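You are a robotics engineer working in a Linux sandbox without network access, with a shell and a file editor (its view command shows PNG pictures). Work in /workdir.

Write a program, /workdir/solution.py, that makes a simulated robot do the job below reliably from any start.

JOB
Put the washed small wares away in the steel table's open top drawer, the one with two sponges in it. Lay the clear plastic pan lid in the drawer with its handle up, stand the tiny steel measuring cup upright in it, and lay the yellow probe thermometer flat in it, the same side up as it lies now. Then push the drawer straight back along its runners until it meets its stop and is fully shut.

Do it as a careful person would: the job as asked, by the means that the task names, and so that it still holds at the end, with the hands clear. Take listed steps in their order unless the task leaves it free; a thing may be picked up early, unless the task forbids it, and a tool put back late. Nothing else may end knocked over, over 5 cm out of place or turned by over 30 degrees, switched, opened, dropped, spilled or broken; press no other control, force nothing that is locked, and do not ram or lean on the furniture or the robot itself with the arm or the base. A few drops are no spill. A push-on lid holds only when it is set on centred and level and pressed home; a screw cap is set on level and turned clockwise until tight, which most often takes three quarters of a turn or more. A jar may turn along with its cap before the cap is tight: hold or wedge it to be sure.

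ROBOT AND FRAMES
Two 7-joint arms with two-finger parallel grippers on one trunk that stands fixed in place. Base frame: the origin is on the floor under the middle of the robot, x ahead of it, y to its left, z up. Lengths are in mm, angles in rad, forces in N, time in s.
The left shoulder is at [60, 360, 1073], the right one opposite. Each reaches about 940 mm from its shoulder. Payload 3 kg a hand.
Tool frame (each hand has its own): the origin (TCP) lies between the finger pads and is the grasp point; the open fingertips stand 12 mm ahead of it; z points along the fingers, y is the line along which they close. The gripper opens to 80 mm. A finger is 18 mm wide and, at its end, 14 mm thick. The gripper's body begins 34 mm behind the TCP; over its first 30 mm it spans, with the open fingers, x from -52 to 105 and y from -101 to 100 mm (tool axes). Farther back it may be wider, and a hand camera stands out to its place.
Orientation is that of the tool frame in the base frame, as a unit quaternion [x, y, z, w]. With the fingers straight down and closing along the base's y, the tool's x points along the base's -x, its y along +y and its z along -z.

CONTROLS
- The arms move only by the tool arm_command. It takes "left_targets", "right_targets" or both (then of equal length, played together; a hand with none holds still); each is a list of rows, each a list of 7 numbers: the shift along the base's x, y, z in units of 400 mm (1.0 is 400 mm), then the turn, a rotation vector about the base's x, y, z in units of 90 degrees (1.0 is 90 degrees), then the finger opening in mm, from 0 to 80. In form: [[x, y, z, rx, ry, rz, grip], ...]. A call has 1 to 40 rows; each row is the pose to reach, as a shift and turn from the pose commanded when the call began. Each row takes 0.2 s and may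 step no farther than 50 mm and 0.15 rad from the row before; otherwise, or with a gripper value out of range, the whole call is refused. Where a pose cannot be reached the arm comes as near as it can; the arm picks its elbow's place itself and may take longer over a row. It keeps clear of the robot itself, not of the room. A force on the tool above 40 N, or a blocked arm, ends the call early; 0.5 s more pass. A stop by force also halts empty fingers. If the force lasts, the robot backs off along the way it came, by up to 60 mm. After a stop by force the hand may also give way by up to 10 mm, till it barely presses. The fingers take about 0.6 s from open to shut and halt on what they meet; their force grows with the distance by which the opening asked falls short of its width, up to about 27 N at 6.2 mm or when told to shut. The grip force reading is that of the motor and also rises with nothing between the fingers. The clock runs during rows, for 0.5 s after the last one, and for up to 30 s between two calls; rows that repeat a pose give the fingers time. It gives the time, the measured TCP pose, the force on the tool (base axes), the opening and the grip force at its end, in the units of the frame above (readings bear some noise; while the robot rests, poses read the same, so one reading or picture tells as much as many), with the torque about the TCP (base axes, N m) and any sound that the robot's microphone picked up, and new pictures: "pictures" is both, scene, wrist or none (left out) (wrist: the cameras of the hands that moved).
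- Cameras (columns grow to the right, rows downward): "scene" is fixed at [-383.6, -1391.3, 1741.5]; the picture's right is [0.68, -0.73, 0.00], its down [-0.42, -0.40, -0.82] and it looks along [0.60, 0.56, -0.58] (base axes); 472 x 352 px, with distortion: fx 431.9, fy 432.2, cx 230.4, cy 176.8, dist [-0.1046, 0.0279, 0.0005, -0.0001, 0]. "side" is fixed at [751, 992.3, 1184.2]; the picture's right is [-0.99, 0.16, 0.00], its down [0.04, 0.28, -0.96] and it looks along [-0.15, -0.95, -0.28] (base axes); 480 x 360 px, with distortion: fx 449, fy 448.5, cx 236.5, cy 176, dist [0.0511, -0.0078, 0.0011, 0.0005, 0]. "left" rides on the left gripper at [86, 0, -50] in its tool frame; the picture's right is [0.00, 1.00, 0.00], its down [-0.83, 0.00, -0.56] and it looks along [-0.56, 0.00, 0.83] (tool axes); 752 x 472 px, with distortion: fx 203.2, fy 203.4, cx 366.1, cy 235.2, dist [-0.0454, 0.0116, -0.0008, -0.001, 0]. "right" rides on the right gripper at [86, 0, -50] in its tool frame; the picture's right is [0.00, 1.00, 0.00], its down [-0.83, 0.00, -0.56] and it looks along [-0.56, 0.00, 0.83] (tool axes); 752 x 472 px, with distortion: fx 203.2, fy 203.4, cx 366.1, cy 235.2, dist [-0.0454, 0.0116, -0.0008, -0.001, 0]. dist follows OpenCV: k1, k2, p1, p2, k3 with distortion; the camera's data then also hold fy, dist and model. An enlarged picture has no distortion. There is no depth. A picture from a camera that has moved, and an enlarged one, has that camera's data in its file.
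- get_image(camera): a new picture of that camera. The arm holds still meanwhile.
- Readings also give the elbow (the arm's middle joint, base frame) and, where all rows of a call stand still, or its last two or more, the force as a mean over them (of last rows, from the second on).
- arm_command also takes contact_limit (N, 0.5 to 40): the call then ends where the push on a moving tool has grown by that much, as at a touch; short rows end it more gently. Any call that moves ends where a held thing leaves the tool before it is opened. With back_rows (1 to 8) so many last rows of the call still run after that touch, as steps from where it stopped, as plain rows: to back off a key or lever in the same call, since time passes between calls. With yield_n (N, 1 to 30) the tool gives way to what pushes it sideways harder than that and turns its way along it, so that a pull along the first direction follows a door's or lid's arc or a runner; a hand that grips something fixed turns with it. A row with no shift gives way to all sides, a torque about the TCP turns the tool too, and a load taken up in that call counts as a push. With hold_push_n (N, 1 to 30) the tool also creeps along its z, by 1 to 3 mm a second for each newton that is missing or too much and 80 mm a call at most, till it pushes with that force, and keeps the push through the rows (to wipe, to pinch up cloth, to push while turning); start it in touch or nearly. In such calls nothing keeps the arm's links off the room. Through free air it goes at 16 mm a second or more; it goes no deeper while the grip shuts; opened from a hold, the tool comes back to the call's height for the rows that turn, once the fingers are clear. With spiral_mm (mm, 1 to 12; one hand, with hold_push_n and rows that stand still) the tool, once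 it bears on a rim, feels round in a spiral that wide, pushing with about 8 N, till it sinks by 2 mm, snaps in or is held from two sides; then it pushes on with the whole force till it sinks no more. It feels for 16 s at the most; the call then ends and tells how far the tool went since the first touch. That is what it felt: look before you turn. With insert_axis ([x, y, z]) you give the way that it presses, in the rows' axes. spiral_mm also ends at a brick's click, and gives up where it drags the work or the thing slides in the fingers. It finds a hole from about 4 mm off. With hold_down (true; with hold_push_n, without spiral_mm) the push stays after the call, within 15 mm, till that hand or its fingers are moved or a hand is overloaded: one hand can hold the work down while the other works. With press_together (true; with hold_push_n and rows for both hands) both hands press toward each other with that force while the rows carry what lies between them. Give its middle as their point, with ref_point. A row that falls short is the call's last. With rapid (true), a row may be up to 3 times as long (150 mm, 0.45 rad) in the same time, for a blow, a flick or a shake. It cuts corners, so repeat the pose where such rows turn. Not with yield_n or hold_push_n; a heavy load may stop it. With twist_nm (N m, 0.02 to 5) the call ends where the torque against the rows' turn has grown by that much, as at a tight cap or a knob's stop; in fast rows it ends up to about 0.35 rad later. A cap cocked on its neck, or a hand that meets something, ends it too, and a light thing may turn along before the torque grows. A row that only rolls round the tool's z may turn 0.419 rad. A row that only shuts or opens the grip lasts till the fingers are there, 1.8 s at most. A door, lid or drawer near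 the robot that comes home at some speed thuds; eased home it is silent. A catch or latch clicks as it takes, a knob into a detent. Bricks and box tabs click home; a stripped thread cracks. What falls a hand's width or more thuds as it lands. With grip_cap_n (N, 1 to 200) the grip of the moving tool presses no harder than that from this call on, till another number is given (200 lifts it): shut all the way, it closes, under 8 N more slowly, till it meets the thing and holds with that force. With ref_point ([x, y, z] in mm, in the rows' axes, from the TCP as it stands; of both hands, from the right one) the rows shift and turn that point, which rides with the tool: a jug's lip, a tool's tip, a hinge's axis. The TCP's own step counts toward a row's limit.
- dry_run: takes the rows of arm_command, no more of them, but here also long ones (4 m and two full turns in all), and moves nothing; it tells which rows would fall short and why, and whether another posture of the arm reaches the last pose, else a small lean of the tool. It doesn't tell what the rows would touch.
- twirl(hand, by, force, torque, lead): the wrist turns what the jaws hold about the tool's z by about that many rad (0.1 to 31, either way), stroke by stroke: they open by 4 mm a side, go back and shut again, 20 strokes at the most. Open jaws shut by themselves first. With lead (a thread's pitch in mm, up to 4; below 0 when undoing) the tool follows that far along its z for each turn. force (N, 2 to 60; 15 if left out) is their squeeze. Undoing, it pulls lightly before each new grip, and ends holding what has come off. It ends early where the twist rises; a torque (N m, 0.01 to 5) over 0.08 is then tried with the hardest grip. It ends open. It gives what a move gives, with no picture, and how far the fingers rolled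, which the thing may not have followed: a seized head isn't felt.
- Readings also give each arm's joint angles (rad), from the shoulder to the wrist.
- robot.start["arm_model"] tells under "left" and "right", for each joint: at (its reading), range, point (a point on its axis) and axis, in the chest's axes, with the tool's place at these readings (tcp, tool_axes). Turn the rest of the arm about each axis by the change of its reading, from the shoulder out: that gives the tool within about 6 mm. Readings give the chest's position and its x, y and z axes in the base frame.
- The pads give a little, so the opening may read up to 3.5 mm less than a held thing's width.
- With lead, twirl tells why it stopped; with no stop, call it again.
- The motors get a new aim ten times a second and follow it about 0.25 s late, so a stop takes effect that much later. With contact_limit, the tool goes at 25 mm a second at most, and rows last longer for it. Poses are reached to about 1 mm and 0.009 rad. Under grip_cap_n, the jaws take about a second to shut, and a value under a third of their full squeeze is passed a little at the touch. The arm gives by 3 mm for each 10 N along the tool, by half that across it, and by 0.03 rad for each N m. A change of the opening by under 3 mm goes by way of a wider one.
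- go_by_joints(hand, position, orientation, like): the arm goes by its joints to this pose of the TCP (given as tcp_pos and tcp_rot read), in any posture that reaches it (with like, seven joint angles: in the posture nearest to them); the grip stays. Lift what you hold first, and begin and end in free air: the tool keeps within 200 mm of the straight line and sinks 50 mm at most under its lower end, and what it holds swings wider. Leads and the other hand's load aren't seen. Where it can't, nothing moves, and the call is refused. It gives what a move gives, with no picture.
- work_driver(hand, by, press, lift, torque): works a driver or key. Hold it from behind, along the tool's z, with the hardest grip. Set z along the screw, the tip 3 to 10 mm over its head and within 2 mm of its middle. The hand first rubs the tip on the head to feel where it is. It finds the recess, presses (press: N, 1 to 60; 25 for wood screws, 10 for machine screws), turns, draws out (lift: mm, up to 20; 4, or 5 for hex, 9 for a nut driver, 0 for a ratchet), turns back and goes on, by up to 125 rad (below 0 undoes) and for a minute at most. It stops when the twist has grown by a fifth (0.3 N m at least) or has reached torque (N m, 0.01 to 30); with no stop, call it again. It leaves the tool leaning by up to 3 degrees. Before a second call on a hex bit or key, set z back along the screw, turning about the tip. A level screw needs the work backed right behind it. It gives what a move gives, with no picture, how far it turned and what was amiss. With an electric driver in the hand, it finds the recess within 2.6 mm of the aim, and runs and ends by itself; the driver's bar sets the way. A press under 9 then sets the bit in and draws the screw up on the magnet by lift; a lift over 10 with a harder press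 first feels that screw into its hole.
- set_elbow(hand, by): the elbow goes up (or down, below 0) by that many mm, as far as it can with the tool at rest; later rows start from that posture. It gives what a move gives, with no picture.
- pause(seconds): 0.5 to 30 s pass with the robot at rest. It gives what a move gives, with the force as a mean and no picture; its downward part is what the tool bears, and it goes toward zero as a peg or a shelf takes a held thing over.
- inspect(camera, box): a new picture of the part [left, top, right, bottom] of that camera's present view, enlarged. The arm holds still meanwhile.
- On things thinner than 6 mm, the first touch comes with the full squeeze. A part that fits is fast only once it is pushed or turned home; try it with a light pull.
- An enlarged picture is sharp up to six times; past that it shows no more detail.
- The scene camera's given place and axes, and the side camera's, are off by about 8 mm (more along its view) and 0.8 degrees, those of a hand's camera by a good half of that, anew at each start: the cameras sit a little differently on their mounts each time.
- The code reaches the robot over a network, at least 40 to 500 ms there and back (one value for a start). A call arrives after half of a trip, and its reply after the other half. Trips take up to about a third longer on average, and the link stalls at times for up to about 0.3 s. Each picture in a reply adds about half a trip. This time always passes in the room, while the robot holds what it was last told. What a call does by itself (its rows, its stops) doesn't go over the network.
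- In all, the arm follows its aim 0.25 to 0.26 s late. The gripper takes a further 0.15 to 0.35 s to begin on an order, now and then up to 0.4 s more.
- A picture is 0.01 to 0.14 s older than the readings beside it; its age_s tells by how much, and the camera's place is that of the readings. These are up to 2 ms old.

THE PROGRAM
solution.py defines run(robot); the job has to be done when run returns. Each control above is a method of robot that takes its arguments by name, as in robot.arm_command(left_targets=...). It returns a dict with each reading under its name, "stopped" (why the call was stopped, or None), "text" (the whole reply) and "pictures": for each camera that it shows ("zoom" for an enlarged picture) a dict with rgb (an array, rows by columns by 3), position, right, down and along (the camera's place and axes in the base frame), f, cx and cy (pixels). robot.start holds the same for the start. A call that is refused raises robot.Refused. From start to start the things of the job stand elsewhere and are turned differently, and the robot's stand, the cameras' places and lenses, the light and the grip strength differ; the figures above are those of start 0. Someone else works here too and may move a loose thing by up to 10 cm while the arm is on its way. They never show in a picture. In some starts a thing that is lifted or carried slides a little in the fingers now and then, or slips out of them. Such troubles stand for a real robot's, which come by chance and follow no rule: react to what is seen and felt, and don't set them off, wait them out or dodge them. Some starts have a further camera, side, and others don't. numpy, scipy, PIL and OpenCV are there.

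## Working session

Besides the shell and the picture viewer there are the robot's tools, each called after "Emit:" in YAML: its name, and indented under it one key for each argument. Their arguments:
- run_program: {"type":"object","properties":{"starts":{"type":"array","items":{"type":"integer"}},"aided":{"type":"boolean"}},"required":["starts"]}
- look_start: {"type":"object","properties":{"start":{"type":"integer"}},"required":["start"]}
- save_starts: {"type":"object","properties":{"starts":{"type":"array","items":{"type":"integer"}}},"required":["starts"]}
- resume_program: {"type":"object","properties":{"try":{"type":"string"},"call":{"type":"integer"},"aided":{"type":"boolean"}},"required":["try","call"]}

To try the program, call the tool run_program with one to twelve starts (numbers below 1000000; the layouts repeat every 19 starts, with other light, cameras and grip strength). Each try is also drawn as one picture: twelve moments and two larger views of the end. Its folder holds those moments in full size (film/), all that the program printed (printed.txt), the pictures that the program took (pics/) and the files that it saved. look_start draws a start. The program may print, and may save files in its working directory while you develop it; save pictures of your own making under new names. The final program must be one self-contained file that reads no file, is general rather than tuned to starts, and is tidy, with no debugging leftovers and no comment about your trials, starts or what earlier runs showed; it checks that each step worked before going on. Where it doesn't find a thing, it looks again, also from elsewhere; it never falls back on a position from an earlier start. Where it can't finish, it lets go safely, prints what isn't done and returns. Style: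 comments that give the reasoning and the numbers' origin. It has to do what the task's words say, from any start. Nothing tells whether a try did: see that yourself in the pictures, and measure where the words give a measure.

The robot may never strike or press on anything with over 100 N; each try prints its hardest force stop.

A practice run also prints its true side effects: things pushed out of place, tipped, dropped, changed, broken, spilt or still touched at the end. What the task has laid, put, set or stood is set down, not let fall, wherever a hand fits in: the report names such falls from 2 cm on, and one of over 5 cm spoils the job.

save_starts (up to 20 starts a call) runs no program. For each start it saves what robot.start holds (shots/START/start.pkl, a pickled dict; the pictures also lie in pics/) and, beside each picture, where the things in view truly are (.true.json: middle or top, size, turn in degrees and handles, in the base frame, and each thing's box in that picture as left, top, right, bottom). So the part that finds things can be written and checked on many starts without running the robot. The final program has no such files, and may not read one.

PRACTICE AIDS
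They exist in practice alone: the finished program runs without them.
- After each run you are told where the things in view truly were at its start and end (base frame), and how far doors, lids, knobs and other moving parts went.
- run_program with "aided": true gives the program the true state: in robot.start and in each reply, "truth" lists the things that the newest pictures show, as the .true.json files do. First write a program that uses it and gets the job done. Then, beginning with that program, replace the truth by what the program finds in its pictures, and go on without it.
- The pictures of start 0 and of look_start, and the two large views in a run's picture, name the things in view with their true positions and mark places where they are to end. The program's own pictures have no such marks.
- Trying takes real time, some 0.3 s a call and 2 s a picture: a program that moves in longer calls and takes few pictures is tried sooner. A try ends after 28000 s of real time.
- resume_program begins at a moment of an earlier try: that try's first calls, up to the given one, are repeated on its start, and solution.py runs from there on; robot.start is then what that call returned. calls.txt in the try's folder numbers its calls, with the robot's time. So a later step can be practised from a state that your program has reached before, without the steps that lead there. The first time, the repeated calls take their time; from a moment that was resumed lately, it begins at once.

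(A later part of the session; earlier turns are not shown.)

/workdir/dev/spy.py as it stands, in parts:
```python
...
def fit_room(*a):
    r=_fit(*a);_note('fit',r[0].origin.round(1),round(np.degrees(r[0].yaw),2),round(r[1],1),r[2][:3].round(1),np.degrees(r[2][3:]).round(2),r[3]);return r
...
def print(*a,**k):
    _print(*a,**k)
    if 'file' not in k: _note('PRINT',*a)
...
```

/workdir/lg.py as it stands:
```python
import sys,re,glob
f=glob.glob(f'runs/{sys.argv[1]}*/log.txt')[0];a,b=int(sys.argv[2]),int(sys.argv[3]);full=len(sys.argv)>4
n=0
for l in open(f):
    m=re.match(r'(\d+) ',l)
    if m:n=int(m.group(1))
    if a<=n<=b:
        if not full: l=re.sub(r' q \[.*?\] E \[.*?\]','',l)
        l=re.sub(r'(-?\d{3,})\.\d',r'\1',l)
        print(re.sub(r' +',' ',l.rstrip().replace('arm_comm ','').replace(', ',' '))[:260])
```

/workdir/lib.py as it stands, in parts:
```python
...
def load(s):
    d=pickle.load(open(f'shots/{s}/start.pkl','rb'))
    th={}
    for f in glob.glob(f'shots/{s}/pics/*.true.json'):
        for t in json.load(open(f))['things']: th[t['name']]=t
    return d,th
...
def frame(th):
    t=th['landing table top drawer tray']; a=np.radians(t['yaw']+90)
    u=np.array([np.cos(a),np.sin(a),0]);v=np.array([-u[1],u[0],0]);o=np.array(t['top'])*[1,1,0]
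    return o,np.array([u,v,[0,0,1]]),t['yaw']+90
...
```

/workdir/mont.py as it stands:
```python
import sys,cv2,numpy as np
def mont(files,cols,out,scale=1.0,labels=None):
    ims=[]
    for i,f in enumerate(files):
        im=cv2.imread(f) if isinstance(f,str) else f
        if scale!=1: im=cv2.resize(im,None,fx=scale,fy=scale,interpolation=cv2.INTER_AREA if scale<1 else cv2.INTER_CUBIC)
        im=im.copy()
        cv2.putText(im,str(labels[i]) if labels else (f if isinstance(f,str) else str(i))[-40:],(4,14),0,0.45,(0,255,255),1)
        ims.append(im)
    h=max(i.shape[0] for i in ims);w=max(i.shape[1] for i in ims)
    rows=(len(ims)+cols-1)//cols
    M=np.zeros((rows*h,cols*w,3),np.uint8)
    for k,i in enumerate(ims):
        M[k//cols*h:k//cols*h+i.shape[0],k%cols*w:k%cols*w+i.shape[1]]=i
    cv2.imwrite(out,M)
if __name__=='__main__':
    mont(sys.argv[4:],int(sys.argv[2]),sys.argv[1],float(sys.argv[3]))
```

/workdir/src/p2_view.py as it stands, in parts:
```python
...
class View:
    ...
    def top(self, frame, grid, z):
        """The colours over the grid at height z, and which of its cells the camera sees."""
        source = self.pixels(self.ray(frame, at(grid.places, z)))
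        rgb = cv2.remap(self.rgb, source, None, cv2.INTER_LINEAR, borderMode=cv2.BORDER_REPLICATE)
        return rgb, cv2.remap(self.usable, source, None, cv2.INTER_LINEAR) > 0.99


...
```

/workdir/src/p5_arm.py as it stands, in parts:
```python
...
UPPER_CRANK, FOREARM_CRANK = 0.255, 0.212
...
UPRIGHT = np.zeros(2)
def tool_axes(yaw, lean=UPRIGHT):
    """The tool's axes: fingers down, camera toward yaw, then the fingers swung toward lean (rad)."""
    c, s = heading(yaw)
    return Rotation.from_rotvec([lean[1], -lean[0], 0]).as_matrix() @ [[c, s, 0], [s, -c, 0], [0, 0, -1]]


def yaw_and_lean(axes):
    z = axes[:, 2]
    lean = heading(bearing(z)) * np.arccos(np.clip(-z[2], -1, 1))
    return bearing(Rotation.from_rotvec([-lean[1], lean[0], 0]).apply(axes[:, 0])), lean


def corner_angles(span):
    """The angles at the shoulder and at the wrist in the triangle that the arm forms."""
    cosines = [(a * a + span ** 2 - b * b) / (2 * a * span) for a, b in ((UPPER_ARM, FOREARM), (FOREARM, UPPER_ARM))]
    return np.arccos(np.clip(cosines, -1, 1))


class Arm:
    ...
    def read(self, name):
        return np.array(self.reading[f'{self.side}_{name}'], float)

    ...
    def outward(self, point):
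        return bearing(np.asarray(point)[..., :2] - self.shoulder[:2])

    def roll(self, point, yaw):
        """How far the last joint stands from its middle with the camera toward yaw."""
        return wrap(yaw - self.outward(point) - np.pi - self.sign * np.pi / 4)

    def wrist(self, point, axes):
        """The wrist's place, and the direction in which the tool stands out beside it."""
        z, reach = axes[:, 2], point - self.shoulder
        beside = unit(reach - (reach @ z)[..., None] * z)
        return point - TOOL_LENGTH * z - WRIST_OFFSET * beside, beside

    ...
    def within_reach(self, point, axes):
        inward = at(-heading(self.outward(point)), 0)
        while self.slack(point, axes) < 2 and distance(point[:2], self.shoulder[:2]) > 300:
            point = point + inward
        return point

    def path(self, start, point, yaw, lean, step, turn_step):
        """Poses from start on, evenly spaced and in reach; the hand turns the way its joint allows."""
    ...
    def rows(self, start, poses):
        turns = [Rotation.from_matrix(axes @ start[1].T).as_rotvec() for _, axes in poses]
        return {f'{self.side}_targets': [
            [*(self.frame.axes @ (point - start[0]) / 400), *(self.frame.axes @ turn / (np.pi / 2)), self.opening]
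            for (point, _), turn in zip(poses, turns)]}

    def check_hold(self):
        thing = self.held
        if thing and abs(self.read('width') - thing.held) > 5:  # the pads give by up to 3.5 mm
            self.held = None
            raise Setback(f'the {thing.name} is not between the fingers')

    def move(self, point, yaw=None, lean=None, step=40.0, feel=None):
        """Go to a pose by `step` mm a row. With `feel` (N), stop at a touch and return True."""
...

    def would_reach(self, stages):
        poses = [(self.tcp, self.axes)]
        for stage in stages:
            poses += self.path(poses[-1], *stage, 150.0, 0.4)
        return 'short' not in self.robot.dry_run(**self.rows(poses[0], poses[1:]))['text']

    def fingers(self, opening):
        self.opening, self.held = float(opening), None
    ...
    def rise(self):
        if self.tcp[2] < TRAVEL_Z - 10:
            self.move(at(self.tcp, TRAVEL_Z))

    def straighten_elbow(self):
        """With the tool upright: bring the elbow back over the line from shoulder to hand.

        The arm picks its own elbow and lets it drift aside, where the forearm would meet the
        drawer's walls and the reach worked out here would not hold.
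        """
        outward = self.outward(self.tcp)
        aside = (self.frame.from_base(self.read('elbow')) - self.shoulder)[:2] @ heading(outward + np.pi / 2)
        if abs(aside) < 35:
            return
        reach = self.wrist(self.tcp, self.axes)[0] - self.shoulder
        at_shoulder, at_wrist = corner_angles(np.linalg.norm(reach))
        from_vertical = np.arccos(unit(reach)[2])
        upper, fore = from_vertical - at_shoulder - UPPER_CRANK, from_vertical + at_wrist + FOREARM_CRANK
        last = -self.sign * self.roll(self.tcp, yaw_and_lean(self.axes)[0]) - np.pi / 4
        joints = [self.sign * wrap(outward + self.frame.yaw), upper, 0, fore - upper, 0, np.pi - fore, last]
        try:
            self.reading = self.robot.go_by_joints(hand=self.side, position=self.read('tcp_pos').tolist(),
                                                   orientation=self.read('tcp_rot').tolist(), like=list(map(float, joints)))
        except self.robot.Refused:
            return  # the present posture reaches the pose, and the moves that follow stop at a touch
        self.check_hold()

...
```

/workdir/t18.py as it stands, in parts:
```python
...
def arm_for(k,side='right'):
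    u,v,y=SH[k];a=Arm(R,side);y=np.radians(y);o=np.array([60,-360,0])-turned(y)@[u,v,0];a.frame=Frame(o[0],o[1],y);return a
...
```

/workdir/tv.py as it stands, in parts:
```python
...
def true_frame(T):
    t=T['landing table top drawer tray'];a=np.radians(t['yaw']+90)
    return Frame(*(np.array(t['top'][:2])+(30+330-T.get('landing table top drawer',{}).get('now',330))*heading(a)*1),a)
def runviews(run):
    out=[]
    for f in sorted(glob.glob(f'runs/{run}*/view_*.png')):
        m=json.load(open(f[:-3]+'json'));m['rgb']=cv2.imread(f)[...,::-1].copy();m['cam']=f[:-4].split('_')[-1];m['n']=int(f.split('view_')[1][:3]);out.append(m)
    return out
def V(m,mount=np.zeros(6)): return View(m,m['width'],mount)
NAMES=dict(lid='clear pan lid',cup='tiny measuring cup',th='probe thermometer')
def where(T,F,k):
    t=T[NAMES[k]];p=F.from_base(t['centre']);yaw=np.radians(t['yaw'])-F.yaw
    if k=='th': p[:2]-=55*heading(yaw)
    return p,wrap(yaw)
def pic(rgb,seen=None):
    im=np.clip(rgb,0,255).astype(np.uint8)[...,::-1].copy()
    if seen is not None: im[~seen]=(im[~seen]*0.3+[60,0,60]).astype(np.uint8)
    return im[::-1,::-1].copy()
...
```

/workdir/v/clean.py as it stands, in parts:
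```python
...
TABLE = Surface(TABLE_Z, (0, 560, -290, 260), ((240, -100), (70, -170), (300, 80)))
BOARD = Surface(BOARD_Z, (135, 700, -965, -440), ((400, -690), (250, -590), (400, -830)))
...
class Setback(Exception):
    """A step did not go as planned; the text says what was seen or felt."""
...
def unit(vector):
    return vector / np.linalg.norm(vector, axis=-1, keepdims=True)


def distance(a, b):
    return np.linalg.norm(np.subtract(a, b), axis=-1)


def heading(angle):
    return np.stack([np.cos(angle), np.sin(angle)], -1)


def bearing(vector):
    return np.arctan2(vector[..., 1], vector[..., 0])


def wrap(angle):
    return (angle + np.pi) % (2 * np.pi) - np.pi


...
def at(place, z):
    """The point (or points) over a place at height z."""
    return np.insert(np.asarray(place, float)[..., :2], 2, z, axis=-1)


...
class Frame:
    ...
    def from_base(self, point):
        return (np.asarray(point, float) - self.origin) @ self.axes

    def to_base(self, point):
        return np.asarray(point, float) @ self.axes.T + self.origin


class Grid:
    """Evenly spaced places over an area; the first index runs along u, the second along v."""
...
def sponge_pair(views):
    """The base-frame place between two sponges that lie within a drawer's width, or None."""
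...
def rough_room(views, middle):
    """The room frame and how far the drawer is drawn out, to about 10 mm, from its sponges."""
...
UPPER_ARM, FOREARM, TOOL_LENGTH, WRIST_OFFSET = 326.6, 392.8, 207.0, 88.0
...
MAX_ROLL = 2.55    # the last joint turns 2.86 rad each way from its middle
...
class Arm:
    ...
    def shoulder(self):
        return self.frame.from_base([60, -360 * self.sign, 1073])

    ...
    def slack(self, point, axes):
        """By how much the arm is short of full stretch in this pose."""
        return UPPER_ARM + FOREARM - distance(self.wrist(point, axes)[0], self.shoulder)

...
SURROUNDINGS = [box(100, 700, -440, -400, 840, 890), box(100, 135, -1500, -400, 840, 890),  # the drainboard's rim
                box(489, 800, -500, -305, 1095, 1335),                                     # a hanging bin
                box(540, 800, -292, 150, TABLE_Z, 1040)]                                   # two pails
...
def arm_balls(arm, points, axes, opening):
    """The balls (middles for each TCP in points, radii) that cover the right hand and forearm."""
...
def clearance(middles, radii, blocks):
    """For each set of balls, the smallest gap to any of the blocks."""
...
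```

View /workdir/v/a.png

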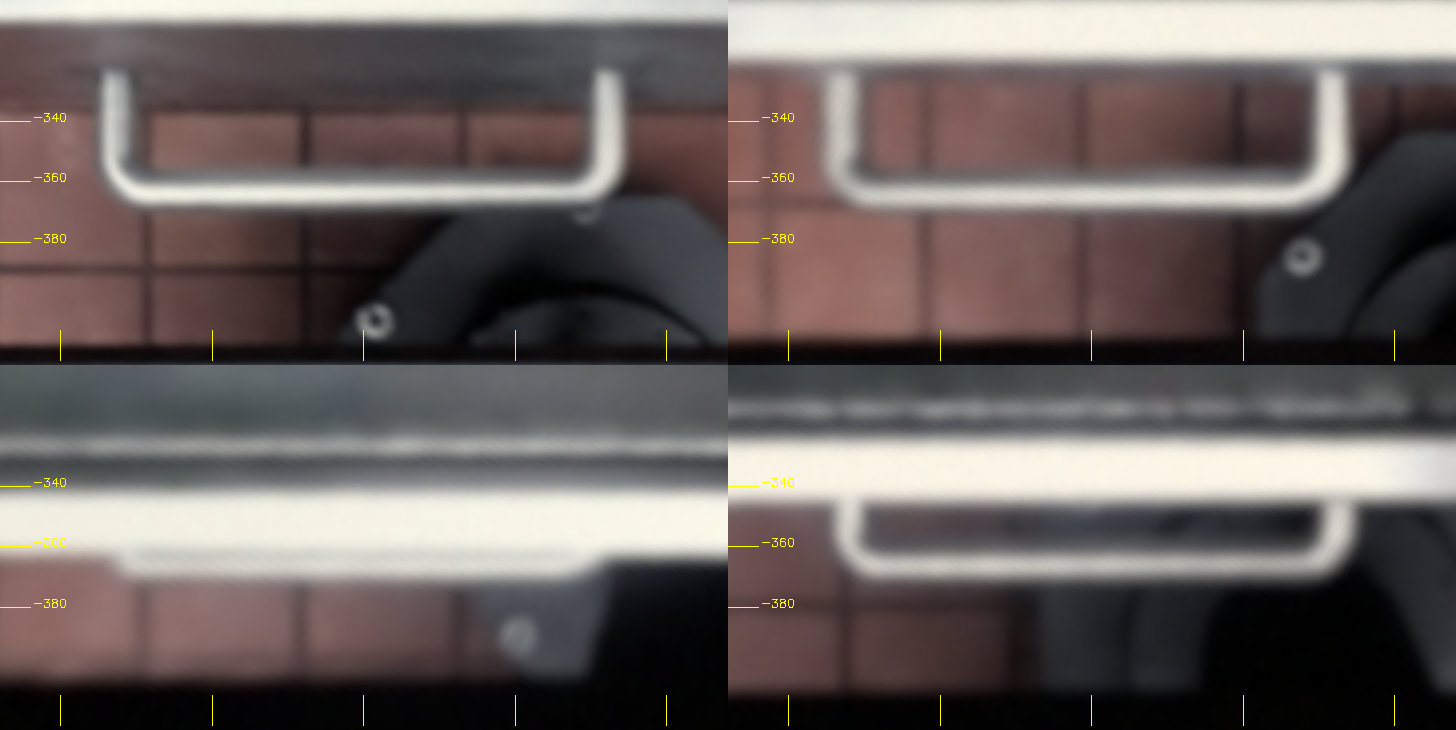

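```bash
cd /workdir && python3 lg.py 010_start34 1 16 f | grep -v '#' | cut -c1-170;  python3 lg.py 010_start34 83 88 f | grep -v '#' | cut -c1-170; python3 lg.py 010_start19 1 95 f | grep -v '#' | sed 's/F \[[^]]*\] w [0-9.]* [0-9.]* //' | cut -c1-190
```

```text
1 3.3 l park [401 428 1180] F [0.3 -0.2 -0.4] w 80.0 0.0 q [0.15 -0.7 -0.26 2.41 -0.17 1.42 -0.02] E [-78.0 407 1363]
2 5.7 go_by_jo l straighten_elbow<park [401 428 1180] F [1.1 0.6 0.0] w 80.0 0.0 q [-0.21 -0.67 0.01 2.42 0.01 1.4 -0.2] E [-69.4 332 1370]
3 10.6 r find_drawer [286 24.2 1040] F [0.3 -0.1 0.1] w 79.9 0.1 q [-0.44 -1.09 1.21 2.36 0.99 1.46 0.65] E [-146 -175 1243]
4 14.0 go_by_jo r straighten_elbow<find_drawer [286 24.4 1041] F [0.2 -0.1 -0.4] w 79.9 0.0 q [1.05 -0.27 -0.02 2.44 -0.01 0.96 1.41] E [57.7 -361 1401]
6 17.5 r find_drawer [287 23.6 1039] F [-0.1 0.7 -0.8] w 79.9 0.0 q [1.22 -0.27 -0.18 2.45 -0.05 0.96 0.04] E [72.4 -371 1398]
8 21.4 r find_drawer [286 22.4 1039] F [-0.6 0.6 0.1] w 79.9 0.0 q [1.42 -0.29 -0.37 2.46 -0.12 0.96 -1.51] E [85.3 -381 1398]
10 25.3 r find_drawer [287 24.1 1041] F [-0.1 -0.6 -0.3] w 79.9 0.1 q [1.49 -0.49 -0.54 2.77 -0.62 0.35 -2.66] E [95.3 -447 1384]
12 32.4 r look_over<search [816 -543 1058] F [-0.8 0.1 -0.5] w 79.9 0.0 q [2.26 -0.62 -2.46 1.68 -1.16 0.22 -2.31] E [249 -506 1294]
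14 36.2 r approach [767 -670 966] F [0.5 0.7 0.0] w 79.9 0.1 q [2.17 -0.9 -2.32 1.31 -0.72 1.02 -2.81] E [266 -559 1227]
16 38.8 r approach [781 -678 896] F [-0.1 -0.3 0.1] w 79.9 0.0 q [2.24 -1.02 -2.4 1.24 -0.77 0.94 -2.79] E [292 -560 1185]
83 145 r fingers<back_off [781 -679 964] F [0.3 0.3 0.6] w 79.9 0.1 q [2.21 -0.95 -2.33 1.22 -0.74 1.05 -2.82] E [280 -557 1210]
84 149 r look_over<search [668 -65.7 1061] F [1.6 0.1 0.2] w 79.9 0.1 q [2.55 -0.42 -2.14 2.03 -1.47 0.17 -1.99] E [237 -398 1345]
86 152 r approach [801 -68.3 1022] F [0.5 0.4 1.0] w 79.9 0.0 q [2.85 -1.33 -1.58 1.08 -1.45 1.47 -2.71] E [380 -367 1146] right hand out of reach approached as far as th
88 154 r approach [802 -68.7 1019] F [0.1 0.6 0.3] w 79.9 0.0 q [2.85 -1.33 -1.58 1.08 -1.45 1.46 -2.71] E [376 -370 1145] right hand out of reach approached as far as th
1 4.2 l park [400 428 1183] q [0.37 -0.75 -0.42 2.4 -0.28 1.46 0.09] E [-79.1 449 1354]
2 6.6 go_by_jo l straighten_elbow<park [400 428 1183] q [-0.2 -0.67 0.0 2.41 0.0 1.41 -0.2] E [-69.3 332 1369]
3 9.7 r find_drawer [393 -130 1038] q [-0.29 -0.59 0.84 2.55 0.5 1.07 1.0] E [-50.2 -261 1365]
4 11.8 go_by_jo r straighten_elbow<find_drawer [393 -130 1038] q [0.57 -0.39 0.03 2.57 0.02 0.96 1.39] E [20.5 -383 1397]
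6 14.8 r find_drawer [394 -129 1040] q [0.79 -0.4 -0.18 2.57 -0.09 0.97 0.06] E [36.3 -400 1394]
8 18.1 r find_drawer [394 -128 1039] q [1.06 -0.43 -0.44 2.56 -0.21 0.99 -1.43] E [58.4 -434 1392]
10 21.4 r find_drawer [394 -128 1039] q [1.12 -0.67 -0.63 2.85 -0.8 0.46 -2.54] E [40.4 -510 1361]
12 27.0 r look_over<search [336 -817 1059] q [0.28 -0.83 -1.35 2.49 -1.85 0.56 -1.88] E [-131 -498 1299]
14 33.4 r approach [384 -1003 973] q [1.33 -0.97 -2.04 1.35 -0.86 1.34 -0.13] E [61.7 -649 1219]
15 38.4 go_by_jo r straighten_elbow<approach [383 -1003 973] q [-1.09 0.63 -0.02 1.41 0.01 1.11 -0.55] E [173 -583 1281]
17 40.4 r approach [379 -1007 901] q [-1.09 0.72 -0.03 1.44 0.02 0.98 -0.53] E [184 -603 1254]
19 43.5 r close_on [386 -1007 864] q [-1.08 0.78 -0.03 1.44 0.02 0.92 -0.54] E [193 -606 1237]
20 45.1 r fingers<grip<close_on [386 -1007 864] q [-1.08 0.78 -0.03 1.44 0.02 0.92 -0.54] E [192 -613 1237]
21 46.2 r lay_in [385 -1006 889] q [-1.08 0.74 -0.03 1.44 0.02 0.96 -0.54] E [188 -600 1249]
22 47.2 r rise<lay_in [385 -1005 963] q [-1.07 0.65 -0.04 1.4 0.02 1.09 -0.54] E [179 -586 1277]
23 49.9 r lay_in [498 -595 964] q [-0.64 0.0 0.14 2.37 -0.01 0.78 0.09] E [136 -399 1388]
24 51.8 r lay_in [568 -408 966] q [-0.42 0.03 0.32 2.33 -0.02 0.78 0.69] E [150 -371 1385]
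25 53.7 r lay_in [452 -190 967] q [-0.23 -0.25 0.65 2.59 0.22 0.77 1.03] E [56.4 -306 1394]
26 55.3 r lay_in [453 -190 778] q [-0.09 0.38 0.39 2.57 -0.57 0.26 1.61] E [246 -346 1340]
27 56.8 r lay_in [498 -233 677] q [0.01 0.72 0.13 2.34 -0.76 0.12 1.65] E [330 -344 1257]
28 60.7 r set_down<lay_in [495 -231 648] q [0.07 0.8 0.07 2.29 -0.78 0.07 1.68] E [341 -332 1234] the right wrist leant on something up to 6 N stopped in row 16 (right hand): TOUCH
29 62.2 r fingers<set_down<lay_in [495 -232 648] q [0.07 0.8 0.07 2.29 -0.78 0.07 1.68] E [342 -331 1232]
30 63.4 r lay_in [495 -230 680] q [0.02 0.7 0.13 2.35 -0.74 0.12 1.64] E [325 -344 1261]
31 64.5 r slide_lid_back<lay_in [426 -165 681] q [-0.21 0.76 0.44 2.44 -0.58 0.18 1.51] E [332 -381 1252]
32 67.3 r slide_lid_back<lay_in [430 -166 641] q [-0.15 0.88 0.36 2.36 -0.64 0.14 1.53] E [351 -373 1215]
33 71.7 r slide_lid_back<lay_in [498 -234 641] q [0.1 0.82 0.05 2.29 -0.7 0.06 1.62] E [344 -328 1228]
34 72.9 r slide_lid_back<lay_in [455 -194 699] q [0.2 0.61 0.07 2.47 -0.67 0.08 1.71] E [304 -303 1285]
35 74.9 r rise [458 -194 964] q [-0.21 -0.23 0.62 2.58 0.18 0.75 1.04] E [64.5 -314 1396]
37 80.8 r look_over<search [529 -350 1032] q [-0.01 -0.33 -0.04 2.77 -0.49 0.11 -1.51] E [35.8 -365 1398]
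38 83.2 r look_over<search [557 -415 1058] q [-0.76 -0.25 0.42 2.69 -0.98 -0.3 -2.27] E [80.3 -330 1398]
40 88.9 r approach [710 -631 1028] q [0.33 0.76 -1.02 1.44 0.67 1.28 -1.13] E [318 -345 1271]
41 89.7 r approach [717 -641 1027] q [0.26 0.82 -1.0 1.33 0.68 1.35 -1.0] E [330 -358 1257]
42 92.1 go_by_jo r straighten_elbow<approach [717 -641 1027] q [-0.4 0.57 -0.01 1.37 0.0 1.21 -0.67] E [280 -455 1297]
44 93.4 r approach [723 -639 953] q [-0.39 0.65 -0.01 1.43 0.0 1.06 -0.66] E [296 -458 1271]
46 95.8 r close_on [725 -636 915] q [-0.39 0.7 -0.01 1.45 0.01 1.0 -0.67] E [305 -460 1260]
47 97.5 r fingers<grip<close_on [725 -636 915] q [-0.39 0.7 -0.01 1.45 0.01 1.0 -0.67] E [305 -460 1260]
48 101 r lay_in [725 -637 941] q [-0.39 0.67 -0.01 1.43 0.01 1.04 -0.67] E [300 -460 1272]
49 102 r rise<lay_in [725 -639 964] q [-0.39 0.64 -0.01 1.41 0.01 1.09 -0.67] E [295 -457 1275]
50 104 r lay_in [572 -401 967] q [-0.24 0.04 0.16 2.31 -0.01 0.8 -0.86] E [153 -368 1383]
51 106 r lay_in [472 -133 963] q [0.05 -0.08 0.45 2.46 0.05 0.74 -0.32] E [105 -323 1393]
52 108 r lay_in [474 -130 778] q [0.17 0.42 0.27 2.44 -0.38 0.3 -0.01] E [255 -303 1326]
53 109 r lay_in [472 -133 687] q [0.3 0.69 0.1 2.34 -0.53 0.13 0.13] E [306 -273 1264]
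54 113 r set_down<lay_in [471 -131 659] q [0.35 0.77 0.06 2.29 -0.54 0.08 0.14] E [322 -259 1240] stopped in row 17 (right hand): TOUCH
55 115 r fingers<set_down<lay_in [471 -131 659] q [0.35 0.77 0.06 2.29 -0.54 0.08 0.14] E [322 -259 1240]
56 116 r lay_in [470 -132 717] q [0.26 0.6 0.15 2.39 -0.51 0.18 0.1] E [293 -284 1287]
57 118 r rise [473 -131 964] q [-0.01 -0.08 0.52 2.46 0.06 0.75 -0.33] E [103 -319 1395]
59 123 r look_over<search [554 -414 1061] q [-0.58 -0.26 0.27 2.73 -0.83 -0.28 -2.43] E [69.3 -340 1397]
61 126 r approach [844 -565 1022] q [0.08 0.95 -0.66 0.94 0.56 1.2 -3.33] E [359 -387 1201]
63 128 r approach [854 -569 950] q [0.05 1.04 -0.6 0.94 0.57 1.09 -3.34] E [369 -388 1175]
65 130 r fingers<bring_nearer [854 -569 949] q [0.05 1.04 -0.59 0.95 0.57 1.09 -3.34] E [368 -391 1176]
66 131 r bring_nearer [861 -569 924] q [0.02 1.1 -0.57 0.89 0.57 1.07 -3.33] E [373 -399 1153]
67 133 r bring_nearer [861 -572 911] q [0.02 1.11 -0.56 0.89 0.57 1.06 -3.33] E [376 -399 1152] stopped in row 10 (right hand): TOUCH
68 134 r bring_nearer [860 -571 911] q [0.02 1.11 -0.56 0.9 0.57 1.05 -3.33] E [375 -398 1151]
69 136 r bring_nearer [818 -568 911] q [0.12 0.92 -0.57 1.27 0.57 0.9 -3.42] E [357 -371 1209]
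70 137 r bring_nearer [820 -569 934] q [0.12 0.9 -0.58 1.25 0.55 0.94 -3.4] E [352 -369 1216]
71 138 r bring_nearer [802 -565 1023] q [0.17 0.74 -0.64 1.29 0.5 1.05 -3.39] E [326 -364 1260]
73 143 r approach [811 -563 1010] q [0.2 1.02 -0.96 0.96 0.79 1.41 -0.6] E [361 -364 1194]
74 145 r approach [813 -562 1005] q [0.13 1.1 -0.97 0.8 0.83 1.52 0.33] E [367 -387 1175]
75 147 go_by_jo r straighten_elbow<approach [813 -562 1005] q [-0.25 0.92 -0.02 0.82 0.01 1.41 0.56] E [355 -436 1198]
77 149 r approach [816 -566 934] q [-0.26 0.95 -0.02 0.95 0.02 1.24 0.56] E [357 -436 1187]
79 152 r close_on [818 -567 898] q [-0.26 1.01 -0.02 0.94 0.02 1.19 0.55] E [360 -440 1169]
80 153 r fingers<grip<close_on [819 -567 897] q [-0.26 1.01 -0.02 0.94 0.02 1.19 0.55] E [360 -440 1169]
81 156 r lay_in [818 -567 922] q [-0.26 0.99 -0.02 0.92 0.02 1.23 0.55] E [355 -441 1178]
82 157 r rise<lay_in [820 -564 965] q [-0.25 0.96 -0.02 0.85 0.02 1.32 0.55] E [358 -440 1186]
83 159 r lay_in [570 -404 961] q [-0.1 0.04 0.02 2.33 -0.01 0.77 0.7] E [156 -368 1383]
84 161 r lay_in [573 -143 967] q [0.17 0.16 0.23 2.15 -0.05 0.84 1.21] E [183 -318 1371]
85 163 r lay_in [572 -143 780] q [0.21 0.55 0.17 2.17 -0.21 0.44 1.33] E [287 -299 1301]
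86 164 r lay_in [569 -139 667] q [0.29 0.84 0.09 2.04 -0.25 0.28 1.37] E [336 -270 1223]
87 168 r set_down<lay_in [571 -143 641] q [0.29 0.91 0.07 2.0 -0.25 0.25 1.36] E [346 -267 1201] stopped in row 16 (right hand): TOUCH
88 169 r fingers<set_down<lay_in [572 -142 641] q [0.29 0.91 0.07 1.99 -0.25 0.25 1.36] E [346 -267 1201]
89 171 r lay_in [571 -141 679] q [0.28 0.81 0.09 2.06 -0.23 0.29 1.36] E [329 -274 1230]
90 173 r rise [573 -144 966] q [0.19 0.16 0.21 2.15 -0.04 0.84 1.22] E [185 -316 1374]
92 176 r park<shut_drawer [399 -428 1178] q [0.02 -0.69 -0.17 2.42 -0.1 1.4 -0.1] E [-80.2 -376 1366]
93 177 go_by_jo r straighten_elbow<park<shut_drawer [398 -428 1178] q [-0.19 -0.68 -0.01 2.42 -0.0 1.4 -0.2] E [-70.8 -335 1368]
94 None dry_run l would_reach<shut_drawer None F None w None None q [] E None every row is in reach
95 180 l shut_drawer [372 58.6 965] q [0.31 -0.28 0.5 2.71 0.26 0.49 -0.2] E [33.4 327 1397]
```

```bash
cd /workdir && cat > t20.py <<'E'
from tv import *
ms=runviews('010_start34')
sv=[m for m in ms if 'find_drawer' in m['label']][:4]
vs=[V(m) for m in sv]
G,op=rough_room(vs,sponge_pair(vs));e=np.zeros(6)
for it in range(2): G,op,e,ok=fit_room(vs,G,op,e)
ims=[]
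for m in ms[8:10]:
    v=V(m,e);g=Grid((50,750,-1050,-350),1.0)
    im=pic(*v.top(G,g,840))
    for u in range(100,750,50):
        r=int(750-u);cv2.line(im,(0,r),(20,r),(0,255,255),1);cv2.putText(im,str(u),(22,r),0,0.4,(0,255,255))
    for w in range(-1000,-350,100):
        c=int(-350-w);cv2.line(im,(c,0),(c,20),(0,255,255),1);cv2.putText(im,str(w),(c,32),0,0.4,(0,255,255))
    cv2.rectangle(im,(-350+440,750-700),(-350+965,750-135),(0,0,255),1)
    ims.append(im)
cv2.imwrite('v/a.png',np.hstack(ims))
E
python3 t20.py; python3 - <<'E'
import json,glob,numpy as np
from tv import *
for s in range(38):
    T={}
    for f in glob.glob(f'shots/{s}/pics/*.true.json'):
        t=json.load(open(f))
        for x in (t if isinstance(t,list) else t.get('things',t)): T[x['name']]=x
    F=true_frame(T);sh=F.from_base([60,-360,1073])
    o=[]
    for k in ('lid','cup','th'):
        if NAMES[k] in T:
            p,y=where(T,F,k);o.append(f"{k} {p[0]:4.0f} {p[1]:4.0f} {np.degrees(y):4.0f} d{distance(p[:2],sh[:2]):4.0f}")
    if s<19: print(s,sh[:2].round(),*o,sep=' | ')
E
```

```text
0 | [-282. -520.] | lid  413 -747 -168 d 732 | cup  381 -252 -163 d 715 | th  430 -104  178 d 825
1 | [-282. -520.] | lid  345 -532   -9 d 627 | cup  359 -229  -44 d 704 | th  148   79  -88 d 737
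2 | [-283. -720.] | lid  285 -832  132 d 579 | cup  311 -218  164 d 778 | th  119 -130  117 d 714
3 | [-283. -619.] | lid  255 -759   88 d 556 | cup  406 -208  -83 d 802 | th  309  -81   52 d 800
4 | [-333. -670.] | lid  440 -754   54 d 778 | cup   43 -110   51 d 675 | th  158   58  -46 d 878
5 | [-282. -670.] | lid  566 -805  155 d 859 | cup  385  -21  -53 d 931 | th  234    8  137 d 853
6 | [-333. -670.] | lid  432 -746  -98 d 769 | cup  354 -105  132 d 889 | th  137 -174   91 d 683
7 | [-333. -619.] | lid  385 -736  -92 d 727 | cup  205 -197   45 d 684 | th  117  -46   10 d 729
8 | [-233. -869.] | lid  396 -689   16 d 654 | cup  271 -181   61 d 853 | th  145  -74  124 d 880
9 | [-283. -619.] | lid  382 -714   21 d 671 | cup  174 -250  -46 d 587 | th  101   25  -58 d 750
10 | [-333. -670.] | lid  353 -555   56 d 695 | cup  271    1   52 d 902 | th  103 -256  113 d 602
11 | [-233. -869.] | lid  329 -630  -51 d 610 | cup  386 -177  160 d 928 | th   87  -80  -52 d 851
12 | [-333. -670.] | lid  325 -735   73 d 662 | cup  246 -254   79 d 713 | th  149 -133  124 d 722
13 | [-283. -619.] | lid  394 -721 -117 d 685 | cup  157 -159  147 d 637 | th  313 -105   64 d 787
14 | [-283. -619.] | lid  253 -629   69 d 536 | cup  292 -127    4 d 757 | th  396    3   70 d 921
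15 | [-520. -468.] | lid  250 -808  144 d 842 | cup  254 -164   86 d 832 | th   69 -268   70 d 622
16 | [-333. -670.] | lid  398 -820  114 d 746 | cup  190 -100   44 d 774 | th  326  -25  -39 d 922
17 | [-333. -670.] | lid  316 -763  120 d 656 | cup  391 -101  -55 d 921 | th  147 -104   69 d 742
18 | [-520. -367.] | lid  233 -537  -91 d 772 | cup  275 -154  -23 d 823 | th   87  100  -87 d 766
```

View /workdir/v/a.png

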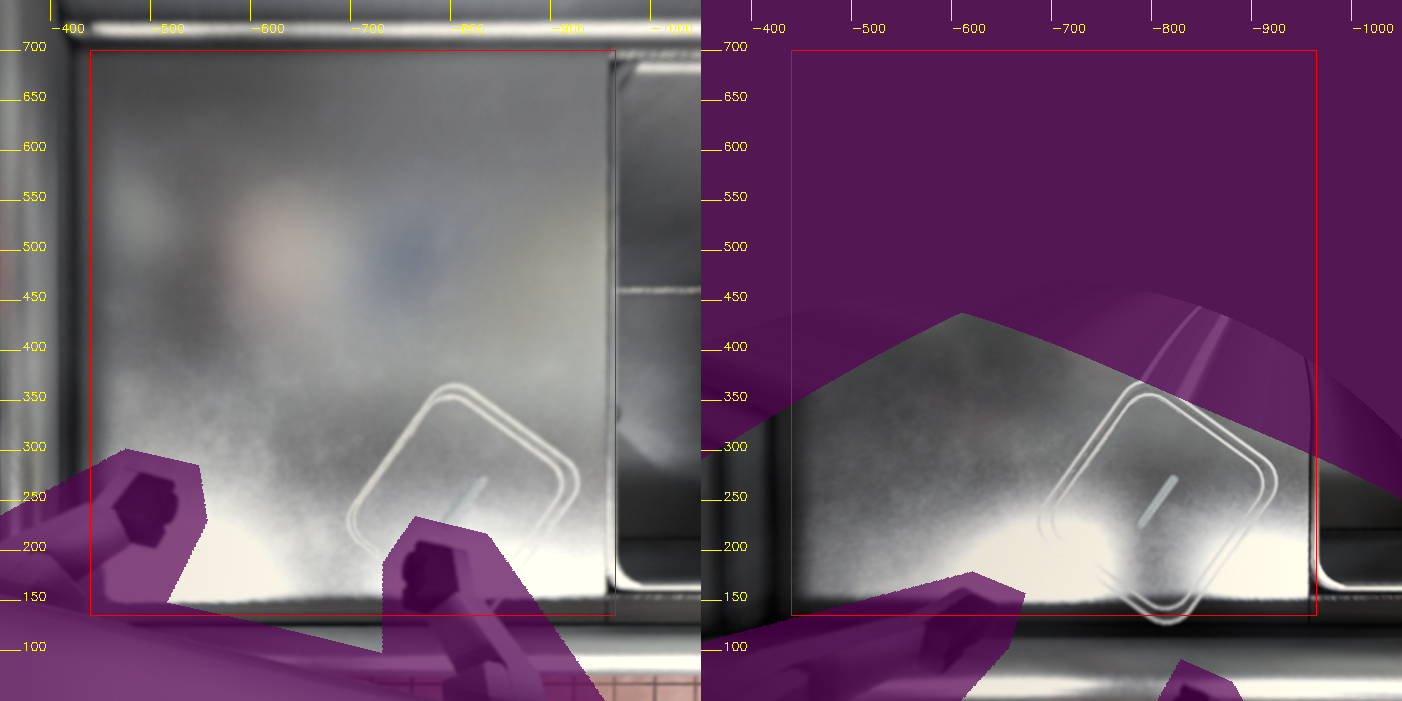

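```bash
cd /workdir && python3 lg.py 009_start15 10 32 | cut -c1-200
```

```text
10 28.0 r drag<fetch [793 -681 870] F [0.0 0.4 -0.3] w 0.0 20.2
11 30.9 r drag<fetch [791 -684 856] F [-0.3 -0.1 0.1] w 0.0 20.6 stopped in row 10 (right hand): TOUCH
 # drag tilt 0.0 stopped in row 10 (right hand): the force on the tool changed by as much as was asked; the [-1.49366273 -1.36123983 -3.6 ] [-0.3 -0.1 0.1]
12 31.9 r shift<drag<fetch [791 -684 856] F [-0.1 0.6 2.4] w 0.0 21.0
 # [-0.1 0.6 2.4]
13 34.7 r shift<drag<fetch [736 -658 864] F [5.8 1.6 -0.3] w 0.0 0.0 stopped in row 8 (right hand): the force on the tool passed its limit at 58 N (the readings are from after the stop); the commanded
 # [ 5.8 1.6 -0.3] [ 156 -766 864]
14 36.3 r shift<drag<fetch [737 -660 923] F [1.4 0.0 0.3] w 0.0 0.0
15 38.6 r fingers<drag<fetch [737 -660 923] F [0.3 0.7 -0.2] w 80.0 0.1
 # truth lid [ 234. -764. 852.] 165 tilt 0 [840 864]
 # truth lid [ 234. -764. 852.] 165 tilt 0 [840 864]
16 40.1 r fetch [736 -660 991] F [-0.4 -0.1 -0.3] w 80.0 0.1
17 41.3 r drag<fetch [775 -639 949] F [-0.1 -0.5 0.7] w 80.0 0.0
18 43.4 r drag<fetch [777 -642 872] F [0.6 -0.5 -0.2] w 0.0 20.0
19 46.7 r drag<fetch [777 -641 856] F [-1.0 0.3 0.8] w 0.0 20.1 stopped in row 12 (right hand): TOUCH
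 # drag tilt 0.0 stopped in row 12 (right hand): the force on the tool changed by as much as was asked; the [ 1.26450141 -0.38235069 -3.9 ] [-1. 0.3 0.8]
20 47.7 r shift<drag<fetch [777 -641 856] F [0.4 -0.4 1.1] w 0.0 20.2
 # [ 0.4 -0.4 1.1]
21 49.6 r shift<drag<fetch [737 -624 863] F [9.4 0.2 15.3] w 0.0 20.8
 # [ 9.4 0.2 15.3] [ 157 -732 863]
22 51.2 r shift<drag<fetch [733 -624 914] F [-1.1 -0.6 0.2] w 0.0 20.8
23 53.2 r fingers<drag<fetch [733 -623 914] F [1.0 -0.2 0.2] w 79.8 0.0
 # truth lid [ 227. -750. 852.] 172 tilt 0 [840 864]
 # truth lid [ 227. -750. 852.] 172 tilt 0 [840 864]
24 54.7 r fetch [734 -624 990] F [-0.2 -0.1 -1.6] w 79.8 0.0
25 60.0 r fetch [794 -638 973] F [-0.2 0.1 0.4] w 79.8 0.0
26 61.1 r fetch [796 -639 972] F [0.5 -0.4 -0.6] w 79.8 0.1
27 63.0 r fetch [797 -642 900] F [0.4 0.5 0.2] w 49.3 0.1
 # truth lid [ 227. -750. 852.] 172 tilt 0 [840 864]
28 65.7 r fetch [795 -638 860] F [0.4 -0.4 -1.0] w 49.3 0.1
 # lid down None [-1.29731931 1.70826899 -2.7 ]
29 67.9 r fingers<fetch [795 -638 860] F [0.7 0.0 0.7] w 10.0 26.3
 # width 10.0
30 69.4 r fetch [798 -640 885] F [0.5 -0.3 -4.6] w 10.1 26.1
31 70.7 r fetch [798 -638 977] F [0.9 -0.8 -1.9] w 9.9 26.3
 # truth lid [ 231. -748. 973.] 172 tilt 27 [921 1024]
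 # width 9.9
32 73.5 r place [766 -274 975] F [0.1 0.4 -1.4] w 10.0 26.0
```

```bash
cd /workdir && cp -r src src_bak1 && python3 - <<'E'
import re
p='src/p5_arm.py';s=open(p).read()
a=s.index('    def straighten_elbow(self):');b=len(s)
s=s[:a]+'''    def posture(self, point, axes):
        """The joint angles for a pose, with the elbow over the line from shoulder to hand."""
        outward, (yaw, lean) = self.outward(point), yaw_and_lean(axes)
        reach = self.wrist(point, axes)[0] - self.shoulder
        at_shoulder, at_wrist = corner_angles(np.linalg.norm(reach))
        from_vertical = np.arccos(unit(reach)[2])
        upper, fore = from_vertical - at_shoulder - UPPER_CRANK, from_vertical + at_wrist + FOREARM_CRANK
        return np.array([self.sign * wrap(outward + self.frame.yaw), upper, 0, fore - upper, 0,
                         np.pi - fore - lean @ heading(outward), -self.sign * self.roll(point, yaw) - np.pi / 4])

    def swing(self, point, yaw, lean=UPRIGHT):
        """Go through free air to a pose, and into the posture for which reach and room are worked out.

        On straight moves the arm lets its elbow drift aside, till a joint meets its end.
        """
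        axes = tool_axes(yaw, lean)
        point = self.within_reach(np.asarray(point, float), axes)
        try:
            self.reading = self.robot.go_by_joints(
                hand=self.side, position=self.frame.to_base(point).tolist(), like=self.posture(point, axes).tolist(),
                orientation=Rotation.from_matrix(self.frame.axes @ axes).as_quat().tolist())
        except self.robot.Refused:
            self.move(point, yaw, lean)
        self.check_hold()
        if distance(self.tcp, point) > 12:
            raise Setback(f'the {self.side} arm fell short of its aim')

    def park(self):
        """Before its own shoulder and above everything nearby, out of the other arm's way."""
        self.rise()
        self.swing(self.frame.from_base([400, -430 * self.sign, 1180]), np.pi - self.frame.yaw)
'''
s=s.replace('''    def would_reach(self, stages):
        poses = [(self.tcp, self.axes)]
        for stage in stages:
            poses += self.path(poses[-1], *stage, 150.0, 0.4)
        return 'short' not in self.robot.dry_run(**self.rows(poses[0], poses[1:]))['text']

''','')
open(p,'w').write(s)
E
cat > t21.py <<'E'
from tv import *
from t18 import arm_for
E
sed -n 1,25p t18.py
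```

```text
from tv import *
import time
class R: start={}
SH=dict(A=(-282,-520,-45),B=(-283,-720,-45),C=(-283,-619,-45),D=(-333,-670,-45),E=(-282,-670,-45),F=(-333,-619,-45),G=(-233,-869,-45),H=(-520,-468,0),I=(-520,-367,0))
def arm_for(k,side='right'):
    u,v,y=SH[k];a=Arm(R,side);y=np.radians(y);o=np.array([60,-360,0])-turned(y)@[u,v,0];a.frame=Frame(o[0],o[1],y);return a
SP=[Block((-170,v),0.,(50,31),0,625,657) for v in (73,173)]
if __name__=='__main__':
  for k in SH:
    a=arm_for(k)
    for lid in ((35,-122),(-56,-122)):
        B=OVERHANG+drawer_walls(330)+SP+blocks_of(LID,np.array(lid),0.,DRAWER);t=time.time()
        try:
            c=cup_spot(a,B);B+=blocks_of(CUP,c.tcp[:2],0,DRAWER)
            print(k,lid[0],'cup',round(c.room),c.tcp[:2],round(np.degrees(c.yaw)),end=' ')
            for turn in (0,np.pi):
                s=drawer_spots(a,THERMOMETER,turn,B)[0];print('| th',round(s.room),s.tcp[:2],round(np.degrees(s.yaw)),end=' ')
        except Setback as e: print(k,lid[0],e,end='')
        print(round(time.time()-t,1))
```

```bash
cd /workdir && cat > t21.py <<'E'
from tv import *
import t18
def fk(a,q):
    up,fore=q[1],q[1]+q[3];L=np.pi-fore-q[5];o=a.sign*q[0]-a.frame.yaw
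    r=UPPER_ARM*np.sin(up+UPPER_CRANK)+FOREARM*np.sin(fore-FOREARM_CRANK)+88*np.cos(L)+207*np.sin(L)
    z=1073+UPPER_ARM*np.cos(up+UPPER_CRANK)+FOREARM*np.cos(fore-FOREARM_CRANK)+88*np.sin(L)-207*np.cos(L)
    yaw=-(q[6]+np.pi/4)/a.sign+o+np.pi+a.sign*np.pi/4
    return at(a.shoulder[:2]+r*heading(o),z),tool_axes(yaw,L*heading(o))
rng=np.random.default_rng(0)
for k in t18.SH:
    a=t18.arm_for(k);worst={}
    def look(t):
        o=heading(a.outward(t));return at(np.array(t)-170*o,1060),tool_axes(bearing(o),0.85*o)
    def hover(S):
        while 1:
            p=at(rng.uniform([S.area[0]+50,S.area[2]+40],[450,min(100,S.area[3]-90)]),965);y=rng.uniform(-3,3);o=heading(a.outward(p))
            if a.slack(p,tool_axes(y))>5:
                if abs(a.roll(p,y))<MAX_ROLL: return p,tool_axes(y)
            elif a.slack(p,tool_axes(bearing(o),.5*o))>5: return p,tool_axes(bearing(o),.5*o)
    def drawer():
        while 1:
            p=at(rng.uniform([-200,-150],[-80,50]),965);y=rng.uniform(-3,3)
            if a.slack(p,tool_axes(y))>5 and abs(a.roll(p,y))<MAX_ROLL: return p,tool_axes(y)
    for it in range(60):
        S=(TABLE,BOARD)[it%2];L=look(S.lookouts[rng.integers(3)])
        for name,(A,B) in dict(dl=(drawer(),L),lh=(L,hover(S)),hh=(hover(S),hover(S)),hd=(hover(S),drawer())).items():
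            A=(a.within_reach(*A),A[1]);B=(a.within_reach(*B),B[1])
            qa,qb=a.posture(*A),a.posture(*B);zs=[];c=[]
            assert distance(fk(a,qa)[0],A[0])<1e-3 and abs(fk(a,qa)[1]-A[1]).max()<1e-3
            for t in np.linspace(0,1,15):
                p,ax=fk(a,qa+t*(qb-qa));m,r=arm_balls(a,p[None],ax,80);zs.append((m[0,:,2]-r).min());c.append(clearance(m,r,SURROUNDINGS[2:])[0])
            w=worst.get(name,(1e9,1e9));worst[name]=(min(w[0],min(zs)),min(w[1],min(c)))
    print(k,{n:np.round(w).tolist() for n,w in worst.items()})
E
python3 t21.py
```

```text
A {'dl': [953.0, 131.0], 'lh': [953.0, -15.0], 'hh': [933.0, -2.0], 'hd': [949.0, -33.0]}
B {'dl': [953.0, 90.0], 'lh': [953.0, 35.0], 'hh': [933.0, 22.0], 'hd': [933.0, -15.0]}
C {'dl': [953.0, 125.0], 'lh': [953.0, 5.0], 'hh': [933.0, -17.0], 'hd': [935.0, -18.0]}
D {'dl': [953.0, 122.0], 'lh': [953.0, -6.0], 'hh': [933.0, -7.0], 'hd': [936.0, -20.0]}
E {'dl': [953.0, 117.0], 'lh': [953.0, 31.0], 'hh': [934.0, -8.0], 'hd': [936.0, -18.0]}
F {'dl': [953.0, 137.0], 'lh': [953.0, 7.0], 'hh': [934.0, 6.0], 'hd': [936.0, -18.0]}
G {'dl': [953.0, 119.0], 'lh': [953.0, 31.0], 'hh': [934.0, 18.0], 'hd': [933.0, 12.0]}
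H {'dl': [953.0, 176.0], 'lh': [953.0, 106.0], 'hh': [932.0, 76.0], 'hd': [937.0, 70.0]}
I {'dl': [953.0, 153.0], 'lh': [953.0, 109.0], 'hh': [932.0, 112.0], 'hd': [945.0, 106.0]}
```

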